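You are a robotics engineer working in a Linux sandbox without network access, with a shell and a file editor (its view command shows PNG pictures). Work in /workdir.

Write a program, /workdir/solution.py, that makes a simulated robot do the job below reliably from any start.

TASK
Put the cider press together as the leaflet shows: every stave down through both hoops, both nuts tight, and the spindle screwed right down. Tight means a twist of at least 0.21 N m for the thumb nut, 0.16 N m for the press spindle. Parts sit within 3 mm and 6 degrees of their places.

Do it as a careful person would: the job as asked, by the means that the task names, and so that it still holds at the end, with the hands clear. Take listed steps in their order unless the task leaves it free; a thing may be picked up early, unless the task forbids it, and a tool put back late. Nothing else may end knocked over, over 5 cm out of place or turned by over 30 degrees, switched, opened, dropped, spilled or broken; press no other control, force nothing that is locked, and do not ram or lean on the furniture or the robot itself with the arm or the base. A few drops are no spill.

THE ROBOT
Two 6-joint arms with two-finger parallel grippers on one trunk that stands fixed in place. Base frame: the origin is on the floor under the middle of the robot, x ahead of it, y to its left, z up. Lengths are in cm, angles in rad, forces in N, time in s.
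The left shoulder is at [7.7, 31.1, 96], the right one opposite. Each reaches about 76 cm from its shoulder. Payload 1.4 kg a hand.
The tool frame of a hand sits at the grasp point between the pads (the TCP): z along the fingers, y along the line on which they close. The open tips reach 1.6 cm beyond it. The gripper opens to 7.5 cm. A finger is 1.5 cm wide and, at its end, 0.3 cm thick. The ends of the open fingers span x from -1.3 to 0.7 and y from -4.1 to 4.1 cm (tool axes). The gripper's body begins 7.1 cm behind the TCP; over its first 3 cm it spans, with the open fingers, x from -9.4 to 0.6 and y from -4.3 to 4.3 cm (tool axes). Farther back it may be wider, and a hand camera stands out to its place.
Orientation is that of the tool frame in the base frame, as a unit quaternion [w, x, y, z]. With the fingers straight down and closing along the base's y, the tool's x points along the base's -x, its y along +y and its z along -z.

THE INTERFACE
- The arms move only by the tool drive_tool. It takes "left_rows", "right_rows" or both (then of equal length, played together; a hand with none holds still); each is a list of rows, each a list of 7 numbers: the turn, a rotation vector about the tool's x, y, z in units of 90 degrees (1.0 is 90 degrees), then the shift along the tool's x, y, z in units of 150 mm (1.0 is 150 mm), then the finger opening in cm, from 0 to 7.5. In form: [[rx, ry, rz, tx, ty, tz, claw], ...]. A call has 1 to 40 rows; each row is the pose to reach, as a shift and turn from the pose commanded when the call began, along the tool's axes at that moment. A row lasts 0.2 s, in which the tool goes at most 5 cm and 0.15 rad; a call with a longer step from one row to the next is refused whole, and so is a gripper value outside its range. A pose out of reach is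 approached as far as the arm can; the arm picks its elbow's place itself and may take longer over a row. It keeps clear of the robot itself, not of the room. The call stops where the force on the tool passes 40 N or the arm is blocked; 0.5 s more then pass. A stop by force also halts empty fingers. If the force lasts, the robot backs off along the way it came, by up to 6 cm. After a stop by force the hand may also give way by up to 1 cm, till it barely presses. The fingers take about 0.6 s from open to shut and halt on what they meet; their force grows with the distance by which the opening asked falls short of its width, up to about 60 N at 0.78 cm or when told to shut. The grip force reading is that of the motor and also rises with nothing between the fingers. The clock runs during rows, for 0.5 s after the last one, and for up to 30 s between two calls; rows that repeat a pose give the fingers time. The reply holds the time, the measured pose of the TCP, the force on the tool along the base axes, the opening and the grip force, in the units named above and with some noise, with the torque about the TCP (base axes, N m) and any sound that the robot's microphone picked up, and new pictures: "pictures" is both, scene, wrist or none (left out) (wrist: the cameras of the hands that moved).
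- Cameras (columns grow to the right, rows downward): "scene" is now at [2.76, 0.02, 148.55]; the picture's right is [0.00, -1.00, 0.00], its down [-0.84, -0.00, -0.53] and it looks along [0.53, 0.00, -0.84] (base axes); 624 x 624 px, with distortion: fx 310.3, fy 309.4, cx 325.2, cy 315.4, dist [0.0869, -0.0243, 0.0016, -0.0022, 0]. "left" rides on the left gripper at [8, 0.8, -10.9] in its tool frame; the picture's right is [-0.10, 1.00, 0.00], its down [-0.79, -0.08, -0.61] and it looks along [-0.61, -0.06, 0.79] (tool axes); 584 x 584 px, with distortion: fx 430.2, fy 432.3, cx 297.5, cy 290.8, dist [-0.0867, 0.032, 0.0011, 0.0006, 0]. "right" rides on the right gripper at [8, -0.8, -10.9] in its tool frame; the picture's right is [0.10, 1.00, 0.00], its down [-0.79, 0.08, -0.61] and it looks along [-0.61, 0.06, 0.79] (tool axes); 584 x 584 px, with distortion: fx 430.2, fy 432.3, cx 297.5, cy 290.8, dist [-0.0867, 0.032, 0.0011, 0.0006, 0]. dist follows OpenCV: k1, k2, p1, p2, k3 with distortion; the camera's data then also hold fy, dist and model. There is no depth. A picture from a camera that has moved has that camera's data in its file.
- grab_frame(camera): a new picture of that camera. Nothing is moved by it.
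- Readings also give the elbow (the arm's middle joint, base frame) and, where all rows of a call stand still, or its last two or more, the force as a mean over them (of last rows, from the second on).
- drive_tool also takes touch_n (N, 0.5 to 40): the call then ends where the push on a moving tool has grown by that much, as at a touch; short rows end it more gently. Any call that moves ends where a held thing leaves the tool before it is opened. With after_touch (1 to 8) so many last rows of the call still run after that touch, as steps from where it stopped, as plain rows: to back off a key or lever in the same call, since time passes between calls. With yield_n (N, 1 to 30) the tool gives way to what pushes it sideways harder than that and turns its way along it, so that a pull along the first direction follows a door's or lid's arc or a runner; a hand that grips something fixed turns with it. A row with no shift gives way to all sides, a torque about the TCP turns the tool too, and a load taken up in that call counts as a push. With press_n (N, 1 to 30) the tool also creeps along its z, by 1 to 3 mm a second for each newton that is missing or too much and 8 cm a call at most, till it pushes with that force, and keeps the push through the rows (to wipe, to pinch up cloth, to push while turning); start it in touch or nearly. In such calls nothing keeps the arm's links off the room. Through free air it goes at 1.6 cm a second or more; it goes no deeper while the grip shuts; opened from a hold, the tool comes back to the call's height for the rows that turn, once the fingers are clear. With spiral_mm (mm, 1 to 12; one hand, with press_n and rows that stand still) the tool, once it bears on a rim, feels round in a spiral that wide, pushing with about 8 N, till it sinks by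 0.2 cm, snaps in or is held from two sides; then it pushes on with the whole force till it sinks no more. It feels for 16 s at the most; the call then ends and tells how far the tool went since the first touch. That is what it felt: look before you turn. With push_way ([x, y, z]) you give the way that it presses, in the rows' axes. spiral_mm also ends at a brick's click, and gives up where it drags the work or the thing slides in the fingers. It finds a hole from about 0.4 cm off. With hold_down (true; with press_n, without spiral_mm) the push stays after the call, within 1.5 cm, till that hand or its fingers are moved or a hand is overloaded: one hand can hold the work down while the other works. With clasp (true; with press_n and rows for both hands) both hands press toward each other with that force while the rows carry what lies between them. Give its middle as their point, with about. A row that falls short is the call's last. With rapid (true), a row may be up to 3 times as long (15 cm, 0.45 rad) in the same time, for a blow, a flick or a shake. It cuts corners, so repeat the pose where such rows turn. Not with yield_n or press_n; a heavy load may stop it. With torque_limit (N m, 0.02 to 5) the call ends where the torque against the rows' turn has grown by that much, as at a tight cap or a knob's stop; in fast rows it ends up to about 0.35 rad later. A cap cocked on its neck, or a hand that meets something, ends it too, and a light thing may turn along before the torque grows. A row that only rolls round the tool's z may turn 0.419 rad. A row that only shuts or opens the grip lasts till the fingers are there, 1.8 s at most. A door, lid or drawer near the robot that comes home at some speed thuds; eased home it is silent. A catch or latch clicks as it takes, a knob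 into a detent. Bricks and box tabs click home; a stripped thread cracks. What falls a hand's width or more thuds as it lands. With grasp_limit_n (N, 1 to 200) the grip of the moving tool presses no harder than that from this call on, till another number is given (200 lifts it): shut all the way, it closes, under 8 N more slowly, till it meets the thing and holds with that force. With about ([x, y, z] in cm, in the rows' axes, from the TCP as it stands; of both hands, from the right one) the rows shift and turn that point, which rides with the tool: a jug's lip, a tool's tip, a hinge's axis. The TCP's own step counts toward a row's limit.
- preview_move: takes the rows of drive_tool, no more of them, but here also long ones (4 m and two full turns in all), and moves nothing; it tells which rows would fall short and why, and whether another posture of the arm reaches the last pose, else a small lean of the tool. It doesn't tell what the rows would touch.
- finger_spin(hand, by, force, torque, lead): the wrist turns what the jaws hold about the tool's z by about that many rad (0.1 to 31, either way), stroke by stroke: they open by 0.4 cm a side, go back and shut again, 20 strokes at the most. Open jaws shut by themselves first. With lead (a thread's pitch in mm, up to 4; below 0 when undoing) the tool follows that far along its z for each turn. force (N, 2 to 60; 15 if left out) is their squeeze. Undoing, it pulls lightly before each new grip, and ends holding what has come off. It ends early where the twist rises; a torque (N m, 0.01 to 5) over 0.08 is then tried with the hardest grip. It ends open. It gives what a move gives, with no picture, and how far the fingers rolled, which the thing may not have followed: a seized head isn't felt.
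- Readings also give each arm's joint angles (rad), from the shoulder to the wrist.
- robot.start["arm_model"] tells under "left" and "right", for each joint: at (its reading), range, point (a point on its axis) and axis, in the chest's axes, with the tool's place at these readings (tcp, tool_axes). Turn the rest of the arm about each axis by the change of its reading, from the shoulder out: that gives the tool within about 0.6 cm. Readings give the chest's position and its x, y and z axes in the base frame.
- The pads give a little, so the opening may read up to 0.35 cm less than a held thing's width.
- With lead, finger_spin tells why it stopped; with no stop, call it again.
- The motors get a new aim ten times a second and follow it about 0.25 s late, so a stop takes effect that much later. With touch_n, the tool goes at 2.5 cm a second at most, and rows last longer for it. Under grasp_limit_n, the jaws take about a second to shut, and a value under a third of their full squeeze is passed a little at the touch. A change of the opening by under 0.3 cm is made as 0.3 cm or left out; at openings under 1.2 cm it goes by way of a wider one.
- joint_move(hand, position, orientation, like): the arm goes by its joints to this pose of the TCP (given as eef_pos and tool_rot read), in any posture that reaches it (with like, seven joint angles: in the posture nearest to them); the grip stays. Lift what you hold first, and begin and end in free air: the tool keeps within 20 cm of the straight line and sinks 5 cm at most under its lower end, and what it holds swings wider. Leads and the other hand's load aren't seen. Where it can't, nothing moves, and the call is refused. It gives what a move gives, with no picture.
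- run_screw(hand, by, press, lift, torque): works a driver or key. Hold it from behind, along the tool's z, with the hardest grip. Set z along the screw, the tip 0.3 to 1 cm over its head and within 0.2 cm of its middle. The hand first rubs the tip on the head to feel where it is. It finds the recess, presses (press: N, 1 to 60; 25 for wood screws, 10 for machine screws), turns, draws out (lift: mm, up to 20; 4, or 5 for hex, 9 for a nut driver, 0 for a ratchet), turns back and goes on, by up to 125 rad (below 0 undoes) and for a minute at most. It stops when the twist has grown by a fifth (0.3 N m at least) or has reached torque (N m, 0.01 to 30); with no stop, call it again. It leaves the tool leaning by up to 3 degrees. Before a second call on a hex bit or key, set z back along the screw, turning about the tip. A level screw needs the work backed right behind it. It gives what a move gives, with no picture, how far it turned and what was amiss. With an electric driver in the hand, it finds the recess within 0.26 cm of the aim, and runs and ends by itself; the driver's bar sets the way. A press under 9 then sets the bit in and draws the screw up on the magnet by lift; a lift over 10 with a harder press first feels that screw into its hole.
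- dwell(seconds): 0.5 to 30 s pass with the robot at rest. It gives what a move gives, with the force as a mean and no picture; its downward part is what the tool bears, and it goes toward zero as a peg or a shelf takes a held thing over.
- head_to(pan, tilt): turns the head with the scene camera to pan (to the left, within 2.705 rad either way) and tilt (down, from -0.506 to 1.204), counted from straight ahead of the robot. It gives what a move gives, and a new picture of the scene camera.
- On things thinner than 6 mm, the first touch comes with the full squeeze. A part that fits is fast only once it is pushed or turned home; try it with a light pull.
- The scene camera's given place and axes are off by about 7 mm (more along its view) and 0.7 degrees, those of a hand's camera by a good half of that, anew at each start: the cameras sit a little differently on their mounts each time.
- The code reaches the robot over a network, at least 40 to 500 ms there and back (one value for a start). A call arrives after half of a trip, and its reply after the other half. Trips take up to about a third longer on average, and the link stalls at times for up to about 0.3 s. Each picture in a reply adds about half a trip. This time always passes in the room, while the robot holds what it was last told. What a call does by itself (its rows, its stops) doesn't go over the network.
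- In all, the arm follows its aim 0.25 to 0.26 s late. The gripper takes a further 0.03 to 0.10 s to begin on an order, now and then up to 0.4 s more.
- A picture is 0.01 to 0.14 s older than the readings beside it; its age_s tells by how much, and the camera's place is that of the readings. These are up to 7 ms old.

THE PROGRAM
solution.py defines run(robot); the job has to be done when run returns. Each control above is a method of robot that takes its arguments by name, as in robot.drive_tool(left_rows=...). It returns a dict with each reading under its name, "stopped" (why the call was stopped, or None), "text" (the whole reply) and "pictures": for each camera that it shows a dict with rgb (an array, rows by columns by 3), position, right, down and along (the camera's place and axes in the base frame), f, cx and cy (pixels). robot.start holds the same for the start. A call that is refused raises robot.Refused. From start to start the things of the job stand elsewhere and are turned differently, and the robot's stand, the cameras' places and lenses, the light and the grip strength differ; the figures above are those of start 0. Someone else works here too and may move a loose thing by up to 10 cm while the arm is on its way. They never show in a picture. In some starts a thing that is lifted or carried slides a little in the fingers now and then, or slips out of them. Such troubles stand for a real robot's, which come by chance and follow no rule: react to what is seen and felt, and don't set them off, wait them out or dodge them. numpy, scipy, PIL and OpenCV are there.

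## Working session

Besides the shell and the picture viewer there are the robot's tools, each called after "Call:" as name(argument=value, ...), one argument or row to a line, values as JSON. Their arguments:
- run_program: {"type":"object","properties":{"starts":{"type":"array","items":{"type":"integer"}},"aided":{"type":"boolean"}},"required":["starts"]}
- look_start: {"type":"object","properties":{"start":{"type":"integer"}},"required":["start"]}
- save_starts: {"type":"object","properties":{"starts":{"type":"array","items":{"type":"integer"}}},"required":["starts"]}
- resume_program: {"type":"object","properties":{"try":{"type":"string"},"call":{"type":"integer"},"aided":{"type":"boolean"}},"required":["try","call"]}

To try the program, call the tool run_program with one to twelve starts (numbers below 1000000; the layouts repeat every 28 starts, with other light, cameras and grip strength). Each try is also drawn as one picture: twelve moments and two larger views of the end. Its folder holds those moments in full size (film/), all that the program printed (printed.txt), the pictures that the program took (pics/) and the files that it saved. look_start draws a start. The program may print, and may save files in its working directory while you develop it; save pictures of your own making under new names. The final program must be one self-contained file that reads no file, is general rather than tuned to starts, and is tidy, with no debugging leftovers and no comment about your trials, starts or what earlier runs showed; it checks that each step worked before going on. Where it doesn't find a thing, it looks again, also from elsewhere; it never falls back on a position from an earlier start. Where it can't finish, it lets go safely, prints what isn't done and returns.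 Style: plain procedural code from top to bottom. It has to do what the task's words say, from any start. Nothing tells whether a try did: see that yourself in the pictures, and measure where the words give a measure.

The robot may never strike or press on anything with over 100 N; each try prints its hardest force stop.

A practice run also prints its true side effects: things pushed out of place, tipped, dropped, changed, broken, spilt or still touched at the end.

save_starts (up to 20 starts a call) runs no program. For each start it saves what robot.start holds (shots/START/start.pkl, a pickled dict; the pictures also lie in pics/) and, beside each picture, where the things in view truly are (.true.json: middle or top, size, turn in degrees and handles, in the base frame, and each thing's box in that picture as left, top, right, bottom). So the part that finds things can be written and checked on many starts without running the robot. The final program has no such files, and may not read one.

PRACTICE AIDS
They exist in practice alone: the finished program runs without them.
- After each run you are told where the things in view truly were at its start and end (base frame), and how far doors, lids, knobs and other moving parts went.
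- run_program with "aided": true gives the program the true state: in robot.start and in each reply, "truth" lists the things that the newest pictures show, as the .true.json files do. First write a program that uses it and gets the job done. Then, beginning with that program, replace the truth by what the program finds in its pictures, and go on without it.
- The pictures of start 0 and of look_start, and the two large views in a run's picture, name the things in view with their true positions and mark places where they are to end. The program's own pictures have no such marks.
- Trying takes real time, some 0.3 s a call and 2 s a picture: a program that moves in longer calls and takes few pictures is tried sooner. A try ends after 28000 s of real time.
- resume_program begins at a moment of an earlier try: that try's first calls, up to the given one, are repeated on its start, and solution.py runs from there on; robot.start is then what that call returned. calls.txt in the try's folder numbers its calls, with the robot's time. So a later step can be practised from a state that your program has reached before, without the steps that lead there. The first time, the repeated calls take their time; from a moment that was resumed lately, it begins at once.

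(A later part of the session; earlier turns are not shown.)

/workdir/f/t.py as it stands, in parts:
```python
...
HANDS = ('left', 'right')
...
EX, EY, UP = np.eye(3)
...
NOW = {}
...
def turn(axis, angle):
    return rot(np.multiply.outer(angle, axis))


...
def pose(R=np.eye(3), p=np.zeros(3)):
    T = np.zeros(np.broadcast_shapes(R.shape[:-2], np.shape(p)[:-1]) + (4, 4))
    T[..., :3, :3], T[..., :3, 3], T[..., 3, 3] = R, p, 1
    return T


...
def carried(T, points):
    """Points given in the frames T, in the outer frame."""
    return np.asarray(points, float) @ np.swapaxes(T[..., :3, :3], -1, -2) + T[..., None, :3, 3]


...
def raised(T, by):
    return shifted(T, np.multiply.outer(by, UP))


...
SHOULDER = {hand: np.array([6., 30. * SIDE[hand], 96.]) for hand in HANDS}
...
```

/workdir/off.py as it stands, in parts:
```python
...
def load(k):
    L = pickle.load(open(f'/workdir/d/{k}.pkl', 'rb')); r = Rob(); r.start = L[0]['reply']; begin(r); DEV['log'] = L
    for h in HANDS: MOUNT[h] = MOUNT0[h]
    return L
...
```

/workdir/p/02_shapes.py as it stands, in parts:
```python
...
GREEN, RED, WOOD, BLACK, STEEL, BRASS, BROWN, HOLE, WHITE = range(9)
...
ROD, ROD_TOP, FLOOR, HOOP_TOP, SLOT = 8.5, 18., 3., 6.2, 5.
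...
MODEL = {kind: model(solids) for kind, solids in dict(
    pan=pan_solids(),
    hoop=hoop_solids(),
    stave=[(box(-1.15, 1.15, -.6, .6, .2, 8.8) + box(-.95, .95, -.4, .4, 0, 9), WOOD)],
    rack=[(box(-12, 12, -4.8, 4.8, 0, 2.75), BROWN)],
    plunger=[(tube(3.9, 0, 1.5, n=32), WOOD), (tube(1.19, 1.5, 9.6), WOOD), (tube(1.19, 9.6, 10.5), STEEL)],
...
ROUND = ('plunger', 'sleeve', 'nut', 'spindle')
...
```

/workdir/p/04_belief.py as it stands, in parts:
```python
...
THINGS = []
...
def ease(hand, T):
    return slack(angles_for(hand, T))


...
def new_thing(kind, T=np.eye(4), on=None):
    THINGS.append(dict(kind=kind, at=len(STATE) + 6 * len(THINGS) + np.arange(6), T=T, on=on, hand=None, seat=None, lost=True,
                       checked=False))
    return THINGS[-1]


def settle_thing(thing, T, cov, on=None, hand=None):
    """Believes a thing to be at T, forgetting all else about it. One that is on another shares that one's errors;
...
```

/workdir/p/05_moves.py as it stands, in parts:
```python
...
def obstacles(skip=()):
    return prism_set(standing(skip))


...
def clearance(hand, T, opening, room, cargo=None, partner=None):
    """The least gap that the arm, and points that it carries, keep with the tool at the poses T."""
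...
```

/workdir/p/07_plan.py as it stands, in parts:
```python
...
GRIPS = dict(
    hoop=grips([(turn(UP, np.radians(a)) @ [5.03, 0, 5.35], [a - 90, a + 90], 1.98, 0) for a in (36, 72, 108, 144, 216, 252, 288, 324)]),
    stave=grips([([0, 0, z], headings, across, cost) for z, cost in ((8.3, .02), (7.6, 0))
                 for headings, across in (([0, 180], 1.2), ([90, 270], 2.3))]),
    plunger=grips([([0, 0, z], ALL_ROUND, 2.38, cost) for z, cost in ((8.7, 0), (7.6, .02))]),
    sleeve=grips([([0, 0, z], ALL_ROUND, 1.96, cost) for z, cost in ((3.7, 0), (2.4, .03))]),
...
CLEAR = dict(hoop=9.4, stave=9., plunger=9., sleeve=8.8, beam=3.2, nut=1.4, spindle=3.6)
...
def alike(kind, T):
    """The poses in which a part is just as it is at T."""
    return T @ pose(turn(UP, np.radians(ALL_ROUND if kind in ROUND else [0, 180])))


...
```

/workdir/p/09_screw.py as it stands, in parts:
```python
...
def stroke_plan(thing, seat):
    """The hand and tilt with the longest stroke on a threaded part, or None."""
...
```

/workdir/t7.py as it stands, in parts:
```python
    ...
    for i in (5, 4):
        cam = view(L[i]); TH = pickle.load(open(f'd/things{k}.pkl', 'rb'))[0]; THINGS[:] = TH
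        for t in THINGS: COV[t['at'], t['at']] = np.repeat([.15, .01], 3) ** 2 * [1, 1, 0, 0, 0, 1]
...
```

```bash
cd /workdir; cut -c1-170 runs/021_start22/out.txt | grep -v " spot \|see[0-9]"
```

```text
[550 1296] newkey left_mean force [1.75, -0.74, 0.13]
[550 1296] newkey right_mean force [0.01, 0.17, 0.12]
[551 1297] newkey left hand out of reach, approached as far as the arm can row 6 (row 6: joint 4 at its end (1 is at the shoulder); short by 0.8 cm and 0.0
[551 1299] STOP (left) left hand out of reach, approached as far as the arm can ((-2.80 -0.20 -1.40))
[551 1299] STROKE left 150.00 30.00
[553 1302] newkey taken 
[556 1306] h 0.13 pan [46.48 7.24 74.00] -82.86
[557 1309] shut F (0.20 0.10 0.20) Mz -0.01 w 4.64 None 
[558 1311] force 15 lag 1.5 F (-0.40 1.10 0.00) Mz 0.22 w 4.64 None 
[559 1312] force 15 lag 1.2 F (3.20 -2.00 0.90) Mz 0.09 w 4.61 None 
[560 1314] force 15 lag 2.4 F (-3.00 1.30 0.00) Mz 0.36 w 4.64 None 
[561 1316] force 15 lag 1.8 F (0.80 -1.90 1.90) Mz 0.34 w 4.61 None 
[562 1317] force 15 lag 2.4 F (2.70 -2.40 1.90) Mz 0.38 w 4.64 None 
[563 1319] force 15 lag 1.7 F (0.60 -0.60 -0.20) Mz 0.28 w 4.61 None 
[565 1321] h 0.14 pan [46.44 7.19 74.00] -82.95
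[566 1324] shut F (1.80 -0.90 2.10) Mz -0.02 w 4.61 None 
[567 1325] force 25 lag 3.1 F (1.90 -1.70 1.50) Mz 0.44 w 4.61 None 
[568 1327] force 25 lag 2.2 F (-3.20 0.70 0.20) Mz 0.52 w 4.61 None 
[569 1329] force 25 lag 4.0 F (1.20 -2.20 0.00) Mz 0.59 w 4.61 None 
[570 1331] force 25 lag 2.6 F (-0.90 -1.60 0.40) Mz 0.46 w 4.61 None 
[571 1332] force 25 lag 3.8 F (-1.70 -1.10 0.30) Mz 0.57 w 4.61 None 
[572 1334] force 25 lag 2.4 F (1.40 -3.30 -0.80) Mz 0.44 w 4.61 None 
[574 1336] h 0.14 pan [46.44 7.20 74.00] -83.03
[575 1339] shut F (-2.50 1.90 0.50) Mz 0.00 w 4.61 None 
[576 1341] force 40 lag 4.0 F (2.90 -2.70 0.80) Mz 0.68 w 4.61 None 
[577 1342] force 40 lag 2.9 F (-1.70 -1.30 -0.50) Mz 0.53 w 4.61 None 
[578 1344] force 40 lag 4.8 F (0.60 -2.20 -0.70) Mz 0.78 w 4.61 None 
[579 1346] force 40 lag 2.7 F (-0.50 -1.30 1.00) Mz 0.53 w 4.61 None 
[580 1347] force 40 lag 5.0 F (-3.70 0.70 0.10) Mz 0.74 w 4.61 None 
[581 1349] force 40 lag 2.8 F (-2.50 0.20 0.10) Mz 0.56 w 4.57 None 
[583 1351] h 0.14 pan [46.44 7.18 74.00] -82.98
[584 1353] shut F (-1.60 1.30 0.60) Mz 0.03 w 4.57 None 
[585 1355] force 200 lag 5.9 F (1.00 -3.30 1.90) Mz 1.13 w 4.61 None 
[586 1356] force 200 lag 3.8 F (-2.30 0.20 0.70) Mz 0.73 w 4.57 None 
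[587 1358] force 200 lag 7.2 F (3.90 -5.20 2.90) Mz 1.28 w 4.57 None 
[588 1360] force 200 lag 4.0 F (-2.90 -1.30 -0.20) Mz 0.88 w 4.57 None 
[589 1362] force 200 lag 7.1 F (-2.50 -2.70 -0.30) Mz 1.26 w 4.57 None 
[590 1363] force 200 lag 3.8 F (-5.80 -0.30 -0.20) Mz 0.69 w 4.57 None 
[592 1364] h 0.17
[593 1367] STROKE left 200.54 10.00
[595 1370]     truth-belief nut [-0.03 -0.13 -0.08] tilt 0 pan [-0.01 -0.13 -0.00]
[598 1374]     truth-belief nut [-0.03 -0.13 -0.08] tilt 0 pan [0.01 -0.13 -0.00]
[598 1374] h -0.00 pan [46.48 7.30 74.00] -82.86
[599 1375] shut F (-0.40 1.00 -0.10) Mz -0.01 w 2.88 None 
[600 1377] force 200 lag 2.6 F (5.10 -3.90 2.80) Mz 0.40 w 2.88 None 
[601 1379] force 200 lag 2.9 F (-2.70 0.30 -0.20) Mz 0.35 w 2.88 None 
[602 1380] force 200 lag 1.0 F (0.60 0.20 0.40) Mz 0.14 w 2.84 None 
[603 1382] force 200 lag 3.0 F (2.40 -2.50 2.50) Mz 0.35 w 2.81 None 
[604 1384] force 200 lag 3.1 F (4.20 -1.90 1.50) Mz 0.51 w 2.81 None 
[605 1385] force 200 lag 3.2 F (2.40 -2.80 2.20) Mz 0.40 w 2.81 None 
[607 1388]     truth-belief nut [-0.01 -0.14 -0.07] tilt 0 pan [0.03 -0.14 -0.00]
[607 1388] h -0.01 pan [46.46 7.31 74.00] -82.84
[608 1390] shut F (-2.80 0.50 -0.30) Mz 0.03 w 2.84 None 
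[609 1392] force 200 lag 3.4 F (-3.50 0.20 -0.20) Mz 0.49 w 2.84 None 
[610 1393] force 200 lag 3.6 F (2.90 -2.40 1.80) Mz 0.48 w 2.84 None 
[611 1395] force 200 lag 3.8 F (-0.80 -0.40 -0.40) Mz 0.50 w 2.84 None 
[612 1396] force 200 lag 4.3 F (2.70 -1.90 0.80) Mz 0.60 w 2.88 None 
[613 1398] force 200 lag 3.2 F (-5.10 0.40 -0.90) Mz 0.55 w 2.88 None 
[614 1400] force 200 lag 1.6 F (-2.20 -0.20 0.30) Mz 0.18 w 2.84 None 
[616 1402]     truth-belief nut [-0.04 -0.15 -0.06] tilt 0 pan [-0.01 -0.15 -0.00]
[616 1402] h -0.02 pan [46.49 7.32 74.00] -82.84
[617 1404] shut F (-2.40 0.80 0.30) Mz -0.01 w 2.84 None 
[618 1406] force 200 lag 3.7 F (1.50 -1.70 0.20) Mz 0.55 w 2.81 None 
[619 1407] force 200 lag 4.4 F (0.90 -2.40 0.90) Mz 0.61 w 2.84 None 
[620 1409] force 200 lag 4.4 F (1.20 -1.50 0.00) Mz 0.64 w 2.84 None 
[621 1411] force 200 lag 4.4 F (-5.70 0.50 0.20) Mz 0.67 w 2.84 None 
[622 1412] force 200 lag 3.6 F (-3.50 0.90 0.30) Mz 0.57 w 2.88 None 
[623 1414] force 200 lag 1.7 F (2.00 -1.00 0.00) Mz 0.22 w 2.84 None 
[625 1415]     truth-belief nut [-0.01 -0.08 -0.10] tilt 0 pan [0.04 -0.08 -0.00]
[625 1415] h 0.02
```

```bash
cd /workdir
cat > t8.py <<'E'
from off import *
load(22); NOW['walls'] = []
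pan = new_thing('pan'); hoop = new_thing('hoop'); beam = new_thing('beam'); st = [new_thing('stave') for _ in range(10)]; others = {k: new_thing(k) for k in ('plunger', 'sleeve', 'nut', 'spindle')}
Z = 0 * np.eye(6)
def w(thing, goal, hand, drops=(0.,)):
    kind = thing['kind']; grip, across, cost = GRIPS[kind]
    if kind == 'spindle': grip, across, cost = (a[across > 4] for a in GRIPS[kind])
    goals = alike(kind, goal)[:1 if kind in ROUND else 2]; room = obstacles([thing])
    put = (goals[:, None] @ grip).reshape(-1, 4, 4); ac = np.tile(across, len(goals))
    tilt = np.degrees(np.arccos(-put[:, 2, 2]))
    e = ease(hand, np.array([put, raised(put, CLEAR[kind] + 1.5)])).min(0); good = np.flatnonzero((e > .04) & (tilt < 61))
    for d in drops:
        g = good[clearance(hand, raised(put[good], np.array([d, d + 1, CLEAR[kind] / 2])[:, None]), ac[good] + .7, room).min(0, initial=9) > .17]
        if len(g): return int(tilt[g].min()), d
    return -1, 0
def f(t): return ' x' if t[0] < 0 else '%2d' % t[0]
for x in (46, 50, 54, 58, 62):
  for y in (-8, 0, 8, 16):
    for yaw in (0, 45, 90, 135):
        for t in THINGS: t['lost'] = True
        P = pose(turn(UP, np.radians(yaw)), [x, y, 74]); settle_thing(pan, P, Z); s = '%d %3d %3d ' % (x, y, yaw)
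        def lr(t, G, **k): return '/'.join(f(w(t, G, h, **k)) for h in HANDS)
        s += ' hoop ' + lr(hoop, raised(P, 3)); settle_thing(hoop, raised(P, 3), Z)
        slots = [raised(P, 3) @ pose(turn(UP, a + np.pi / 2), turn(UP, a) @ (5 * EX)) for a in np.arange(10) * np.pi / 5]
        for t, G in zip(st, slots): settle_thing(t, G, Z)
        r = [w(t, G, 'left', drops=(0, .6, 1.2, 1.8)) for t, G in zip(st, slots)]
        s += ' staves ' + ' '.join(f(t) + ' .:!'[int(t[1] / .6 + .5)] for t in r)
        s += ' plu ' + lr(others['plunger'], raised(P, 3))
        s += ' sle ' + ' '.join(lr(others['sleeve'], P @ pose(p=[u, 0, 9.2])) for u in (-ROD, ROD))
        s += ' beam ' + lr(beam, raised(P, 14.8)); settle_thing(beam, raised(P, 14.8), Z)
        s += ' spi ' + lr(others['spindle'], raised(P, 14.9))
        s += ' strokes'
        for k, p in (('nut', [-ROD, 0, 16.68]), ('nut', [ROD, 0, 16.68]), ('spindle', [0, 0, 13.55])):
            plan = stroke_plan(others[k], dict(on=pan, T=pose(p=p))); s += ' %3d' % (np.degrees(2 * plan['half']) if plan else 0)
        print(s, flush=True)
E
OMP_NUM_THREADS=1 timeout 550 python t8.py
```

```text
46  -8   0  hoop 22/ 0 staves 52. 37  30  30  30: 30  30. 37  45: 45: plu 30/ 0 sle 14/ 0 45/30 beam 30/ 7 spi 37/14 strokes 200 125 150
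46  -8  45  hoop 14/ 0 staves 30  30  37  45  30  30  52! 45: 45: 52! plu 30/ 0 sle 30/ 0 37/30 beam  x/ 7 spi 37/14 strokes 200 115 150
46  -8  90  hoop 22/ 0 staves 30  30: 30  30  30  52. 45: 45: 37  30. plu 30/ 7 sle 45/ 0 22/22 beam 30/ 0 spi 37/14 strokes 200 150 150
46  -8 135  hoop 22/ 0 staves 30: 30. 30  37  59.  x  45: 37  30  30. plu 30/ 0 sle 52/14  7/ 0 beam 22/ 0 spi 37/14 strokes 150 200 150
46   0   0  hoop  0/ 0 staves 45  22  14  14  30: 30  14  22  45  30: plu 22/22 sle  0/ 0 37/37 beam 14/14 spi 30/30 strokes 200  90 135
46   0  45  hoop  0/ 7 staves 30  22  14  14  22  30  30. 30: 30: 37: plu 22/14 sle 14/ 0 14/37 beam  x/14 spi 30/30 strokes 200 135 135
46   0  90  hoop  0/ 0 staves 30  22  14  14  22  30  30: 30: 30  22  plu 14/14 sle 30/ 7  7/30 beam 14/14 spi 30/30 strokes 180 180 135
46   0 135  hoop  7/ 0 staves 14. 14  14  22  37  30! 52. 30  22  14  plu 14/22 sle 37/14  0/14 beam 14/ x spi 30/30 strokes 135 200 135
46   8   0  hoop  0/22 staves 30  22  14   7   0  30   7  14  22  30: plu  0/30 sle  0/14 30/45 beam  7/30 spi 14/37 strokes 200 125 150
46   8  45  hoop  0/22 staves 30  22   7   0  22  30  14  30  30: 22  plu  0/30 sle  0/ 7 14/52 beam  0/22 spi 14/37 strokes 200 150 150
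46   8  90  hoop  0/22 staves 30   0   0   7  22  30  30: 30: 22  14  plu  7/30 sle 22/22  0/45 beam  0/30 spi 14/37 strokes 150 200 150
46   8 135  hoop  0/14 staves 30   0   7  14  22  22! 45  14  14   7  plu  0/30 sle 30/37  0/30 beam  7/ x spi 14/37 strokes 115 200 150
46  16   0  hoop  0/37 staves 30  22   7   7   0  30   7   7  14  30  plu  0/45 sle  0/30 14/59 beam  0/52 spi 14/52 strokes 200 140 160
46  16  45  hoop  0/37 staves 30  22   7   0  22  30   7  14  30: 14  plu  0/45 sle  0/22  7/59 beam  0/37 spi 14/52 strokes 200 160 160
46  16  90  hoop  0/37 staves 30  22   0   7  22  30  14  30: 14   7  plu  0/45 sle  7/30  0/59 beam  0/45 spi 14/52 strokes 170 200 160
46  16 135  hoop  0/37 staves 30   0   0   7  22  30  30: 14   7   7  plu  0/45 sle 22/45  0/45 beam  0/ x spi 14/52 strokes 145 200 160
50  -8   0  hoop 30/ 0 staves  x  45  37  37  30: 37   x  45  52! 45: plu 37/14 sle 22/ 0 52/37 beam 37/14 spi 45/22 strokes 200  90 140
50  -8  45  hoop 22/ 7 staves 37  37  52. 30: 37  37   x  52! 52! 59! plu 37/14 sle 37/ 0 37/37 beam  x/14 spi 45/22 strokes 200 105 140
50  -8  90  hoop 30/ 0 staves 37  30: 52. 37  37  59. 45: 52! 52.  x  plu 37/14 sle 52/ 7 22/30 beam 45/ 7 spi 45/22 strokes 170 125 140
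50  -8 135  hoop 30/ 0 staves 30: 30: 37  45  52!  x  52! 45  37  37: plu 37/14 sle 59/22 14/ 7 beam 30/14 spi 45/22 strokes 125 160 140
50   0   0  hoop 22/22 staves 59. 30  22  22  30: 30  22  30  52. 37: plu 22/22 sle  7/ 7 45/45 beam 22/22 spi 30/30 strokes 160  70 125
50   0  45  hoop  7/22 staves 30  22  22  30: 22  30  52! 37: 37: 45: plu 22/22 sle 22/ 0 30/45 beam  x/22 spi 30/30 strokes 190 115 125
50   0  90  hoop  7/ 7 staves 30  30  30  22  30  37  37: 37: 37  30. plu 30/30 sle 37/14 14/37 beam 14/14 spi 30/30 strokes 150 150 125
50   0 135  hoop 22/ 7 staves 30: 22  22  30  45   x  37: 37  30  22  plu 22/22 sle 45/30  0/22 beam 22/ x spi 30/30 strokes 115 190 125
50   8   0  hoop  0/30 staves 52. 22  14  14  14  30  14  22  30  30: plu 14/37 sle  0/22 37/52 beam 14/37 spi 22/45 strokes 200  90 140
50   8  45  hoop  0/30 staves 30  22  14  30: 22  30  22  37  30: 30: plu 14/37 sle  7/14 22/59 beam 14/30 spi 22/45 strokes 160 125 140
50   8  90  hoop  0/30 staves 30   0  14  14  22  30  30: 30: 30  22  plu 14/37 sle 30/22  7/52 beam  7/45 spi 22/45 strokes 125 170 140
50   8 135  hoop  7/22 staves 30  14  14  22  30  30! 30: 30  22  14  plu 14/37 sle 37/37  0/37 beam 14/ x spi 22/45 strokes 105 200 140
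50  16   0  hoop  0/45 staves 59: 22  14   7   0  30   7  14  22  59. plu  7/45 sle  0/37 30/59 beam  7/59 spi 14/52 strokes 200 115 150
50  16  45  hoop  0/45 staves 30  22   7   0   0  30  14  22  30: 30: plu  7/45 sle  0/30 22/ x beam  0/45 spi 14/52 strokes 200 140 150
50  16  90  hoop  0/45 staves 30  22   0   7  22  30  30. 30: 30  14  plu  7/45 sle 14/37  0/ x beam  0/59 spi 14/52 strokes 150 200 150
50  16 135  hoop  0/45 staves 30   0   7  14  22  37  30: 22  14   7  plu  7/45 sle 30/52  0/52 beam  7/ x spi 14/52 strokes 115 200 150
54  -8   0  hoop 37/14 staves  x  52. 45  52. 37: 45   x  52. 59! 52! plu 45/30 sle 30/ 7 59/45 beam 45/22 spi 52/30 strokes 190  55 125
54  -8  45  hoop 37/22 staves 45  45  59. 37: 45  45   x  59! 52!  x  plu 45/30 sle 45/ 7 45/45 beam  x/22 spi 52/30 strokes 190  85 125
54  -8  90  hoop 37/ 7 staves 45  37: 37: 45  45  59. 52! 59!  x   x  plu 45/30 sle 59/14 37/37 beam 59/22 spi 52/30 strokes 145 115 125
54  -8 135  hoop 37/14 staves 37: 37: 45  45  59!  x  59! 52. 45  45: plu 45/30 sle  x/37 30/14 beam 37/30 spi 52/30 strokes 110 140 125
54   0   0  hoop 30/30 staves  x  37  30  30  30: 37  30. 37  59. 45: plu 37/37 sle 22/22 52/52 beam 30/30 spi 37/37 strokes 150  59 105
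54   0  45  hoop 22/30 staves 37  30  37  30: 30  30   x  45: 45: 52! plu 37/37 sle 30/ 7 37/52 beam  x/30 spi 37/37 strokes 150 105 105
54   0  90  hoop 22/22 staves 30  45  30: 30  37  45  45: 45: 52.  x  plu 37/37 sle 45/30 30/45 beam 30/30 spi 37/37 strokes 125 125 105
54   0 135  hoop 30/22 staves 30: 30: 30  37  52.  x  45: 45  30  30. plu 37/37 sle 52/37  7/30 beam 30/ x spi 37/37 strokes 105 150 105
54   8   0  hoop 14/37 staves  x  37  22  22  30: 30  22  30  45  37: plu 30/45 sle  7/30 45/59 beam 22/45 spi 30/52 strokes 190  59 125
54   8  45  hoop 14/37 staves 30  22  22  30: 22  30  30. 52. 37: 37: plu 30/45 sle 14/30 37/ x beam 30/37 spi 30/52 strokes 140 115 125
54   8  90  hoop  7/37 staves 30  22  30: 22  22  37  37: 37: 45  30. plu 30/45 sle 37/37 14/59 beam 22/59 spi 30/52 strokes 115 145 125
54   8 135  hoop 22/37 staves 30  30: 22  30  37   x  37: 37  30  22  plu 30/45 sle 45/45  7/45 beam 22/ x spi 30/52 strokes  85 190 125
54  16   0  hoop  7/52 staves 30! 30  22  14  14  30  14  22  30  30: plu 14/52 sle  0/45 37/ x beam 14/ x spi 30/59 strokes 200  80 135
54  16  45  hoop  0/59 staves 30  22  14  14  22  30  22  37  30: 30: plu 14/52 sle  7/37 30/ x beam  7/45 spi 30/59 strokes 160 115 135
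54  16  90  hoop  0/52 staves 30  22  30: 14  22  30  30: 30: 45  22  plu 14/52 sle 30/45 14/ x beam 22/ x spi 30/59 strokes 125 150 135
54  16 135  hoop  0/52 staves 30  22  14  22  30  52. 30: 37  22  14  plu 14/52 sle 37/59  0/59 beam 14/ x spi 30/59 strokes  85 200 135
58  -8   0  hoop 45/30 staves  x  59. 45. 52: 37: 59.  x   x   x  59! plu 52/37 sle 37/14  x/52 beam 52/30 spi 59/37 strokes 150  45 105
58  -8  45  hoop 45/30 staves 52. 45. 45: 37: 52. 52.  x   x  59!  x  plu 52/37 sle 52/14 52/52 beam  x/30 spi 59/37 strokes 150  65 105
58  -8  90  hoop 45/22 staves 52. 45: 45: 52. 52.  x   x   x   x   x  plu 52/37 sle 59/30 45/45 beam  x/59 spi 59/37 strokes 125 105 105
58  -8 135  hoop 45/22 staves 37: 45: 45. 52.  x   x   x  59. 52. 59: plu 52/37 sle  x/45 37/30 beam 45/ x spi 59/37 strokes  95 125 105
58   0   0  hoop 37/37 staves  x  52. 37  45  30: 52.  x  45  59! 52! plu 37/37 sle 22/22 59/59 beam 37/37 spi 45/45 strokes 125  45  95
58   0  45  hoop 37/37 staves 45  37  45  30: 45  37   x  59! 52! 59! plu 37/37 sle 37/14 45/59 beam  x/37 spi 45/45 strokes 135  85  95
58   0  90  hoop 37/37 staves 37  59. 30: 37  37  52. 52! 52! 59!  x  plu 37/37 sle 52/37 37/52 beam 52/52 spi 45/45 strokes 115 115  95
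58   0 135  hoop 37/37 staves 30: 37: 37  45  59.  x  52! 52. 37  52: plu 37/37 sle 59/45 14/37 beam 37/ x spi 45/45 strokes  85 135  95
58   8   0  hoop 30/45 staves  x  45  30  30  30: 45  30. 37  52. 45: plu 37/52 sle 14/37 52/ x beam 30/52 spi 37/59 strokes 150  50 105
58   8  45  hoop 22/45 staves 45  30  30  30: 37  30   x  52! 45: 45: plu 37/52 sle 30/37 45/ x beam  x/45 spi 37/59 strokes 125 100 105
58   8  90  hoop 22/45 staves 30  37  30: 30  30  45  45: 45: 52!  x  plu 37/52 sle 45/45 30/59 beam 59/ x spi 37/59 strokes 105 125 105
58   8 135  hoop 30/45 staves 45  30: 30  30  45   x  45: 52. 37  30. plu 37/52 sle 52/52 14/52 beam 30/ x spi 37/59 strokes  65 150 105
58  16   0  hoop 22/59 staves  x  45  30  22  30. 45  22  30  37  37: plu 30/59 sle  7/45 45/ x beam 22/ x spi 37/ x strokes 170  50 115
58  16  45  hoop  7/ x staves 37  30  22  30: 30  30  30. 45  37: 37: plu 30/ x sle 22/45 37/ x beam 22/52 spi 37/ x strokes 145  95 115
58  16  90  hoop 22/59 staves 30  22  30: 22  22  30  45: 37: 45: 59! plu 30/59 sle 37/52 30/ x beam  x/ x spi 37/ x strokes 105 135 115
58  16 135  hoop 22/59 staves 30  30: 22  30  37   x  37: 52. 30  22  plu 30/59 sle 45/ x  7/59 beam 22/ x spi 37/ x strokes  55 160 115
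62  -8   0  hoop 52/37 staves  x   x  59. 59: 45: 59:  x   x   x   x  plu 59/45 sle 45/30  x/59 beam 59/37 spi 59/45 strokes 135  29  95
62  -8  45  hoop 52/37 staves 59. 59. 52: 45: 59: 59.  x   x   x   x  plu 59/45 sle 52/22 59/59 beam  x/37 spi 59/45 strokes 135  29  95
62  -8  90  hoop 52/37 staves 59. 52: 52: 59. 59.  x   x   x   x   x  plu 59/45 sle  x/37 45/52 beam  x/ x spi 59/45 strokes 105  85  95
62  -8 135  hoop 59/30 staves 45: 52:  x  59.  x   x   x   x   x   x  plu  x/45 sle  x/52 37/37 beam 52/ x spi 59/45 strokes  85 105  95
62   0   0  hoop 45/45 staves  x  59. 45  52. 37: 45:  x  52.  x  59! plu 52/52 sle 37/37  x/ x beam 45/45 spi 52/52 strokes 115   0  80
62   0  45  hoop 45/45 staves 52. 45  59. 37: 52. 45   x   x  59!  x  plu 45/45 sle 45/30 52/ x beam  x/45 spi 52/52 strokes 115  65  80
62   0  90  hoop 45/45 staves 45  45: 37: 52. 45  59. 59! 59!  x   x  plu 45/45 sle 59/45 45/59 beam  x/ x spi 52/52 strokes 105 105  80
62   0 135  hoop 45/45 staves 37: 37: 45  52.  x   x  59!  x  45.  x  plu 45/45 sle  x/52 30/45 beam 45/ x spi 52/52 strokes  65 115  80
62   8   0  hoop 37/52 staves  x  52. 37  37  30: 37: 45: 45  59. 52! plu 45/59 sle 30/45 59/ x beam 37/59 spi 45/59 strokes 135  29  95
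62   8  45  hoop 30/59 staves 52. 37  45  30: 52. 37   x  59! 52! 52! plu 45/ x sle 37/37 52/ x beam  x/52 spi 45/59 strokes 105  85  95
62   8  90  hoop 37/52 staves 37  45. 30: 45  37  52. 59! 52! 59!  x  plu 45/59 sle 52/45 37/ x beam  x/ x spi 45/59 strokes  85 105  95
62   8 135  hoop 37/52 staves 59. 30: 37  37  52.  x  52! 59. 45  52: plu 45/59 sle 59/59 22/52 beam 37/ x spi 45/59 strokes  29 135  95
62  16   0  hoop 30/ x staves  x  52. 37  30  30: 30: 45: 37  52. 52! plu 37/ x sle 14/52 52/ x beam 30/ x spi 45/ x strokes 150  35 105
62  16  45  hoop 22/ x staves 45. 37  37  30: 45. 37   x  52. 45: 52! plu 37/ x sle 30/52 45/ x beam 37/59 spi 45/ x strokes 125  90 105
62  16  90  hoop 30/ x staves 37  37  30: 37  37  45  52! 45: 52!  x  plu 37/ x sle 45/59 37/ x beam  x/ x spi 45/ x strokes  95 115 105
62  16 135  hoop 30/ x staves 37  30: 37  37  45   x  45: 59: 37   x  plu 37/ x sle 52/ x 22/ x beam 37/ x spi 45/ x strokes  45 140 105
```

```bash
cd /workdir && cat > map.py <<'E'
def draw_map(things, table, size=(110, 170), extra=()):
    S = 3.; im = np.full((int(size[0] * S), int(size[1] * S), 3), 255, np.uint8)
    def px(P): return np.c_[(size[1] / 2 - P[:, 1]) * S, (size[0] - 5 - P[:, 0]) * S].astype(np.int32)
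    T, half = table; cv2.fillConvexPoly(im, px(carried(T, np.array([[-1, -1, 0], [1, -1, 0], [1, 1, 0], [-1, 1, 0]]) * np.r_[half, 0])), (215, 240, 215))
    for h in HANDS:
        for r in (55, 70): cv2.circle(im, tuple(px(SHOULDER[h][None])[0].tolist()), int(r * S), (190, 190, 190), 1)
    col = dict(pan=(60, 60, 230), rack=(40, 80, 130), stave=(120, 200, 255), hoop=(160, 160, 160), beam=(0, 0, 140), plunger=(0, 150, 220), block=(40, 80, 130), spindle=(200, 0, 200), sleeve=(0, 0, 0), nut=(0, 200, 200), leaflet=(240, 200, 150))
    for kind, T in [(t['kind'], t['T']) for t in things if not t['lost'] and not t['hand']]:
        for c, paint in zip(MODEL[kind]['corners'], MODEL[kind]['paint']):
            cv2.fillConvexPoly(im, cv2.convexHull(px(carried(T, c))), (255, 255, 255) if kind == 'pan' and paint == STEEL else col[kind])
    for kind, T in extra: cv2.polylines(im, [cv2.convexHull(px(carried(T, MODEL[kind]['points'])))], True, col[kind])
    return im
E
cat > t9.py <<'E'
from off import *
exec(open('map.py').read())
tiles = []
for k in range(28):
    TH, table, walls = pickle.load(open(f'd/things{k}.pkl', 'rb')); im = draw_map(TH, table)[:300, 45:465].copy(); cv2.putText(im, str(k), (5, 25), 0, .8, (0, 0, 0), 2); tiles.append(im)
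cv2.imwrite('v/a.png', np.vstack([np.hstack(tiles[i:i + 4]) for i in range(0, 28, 4)]))
E
python t9.py
```

```text
(no output)
```

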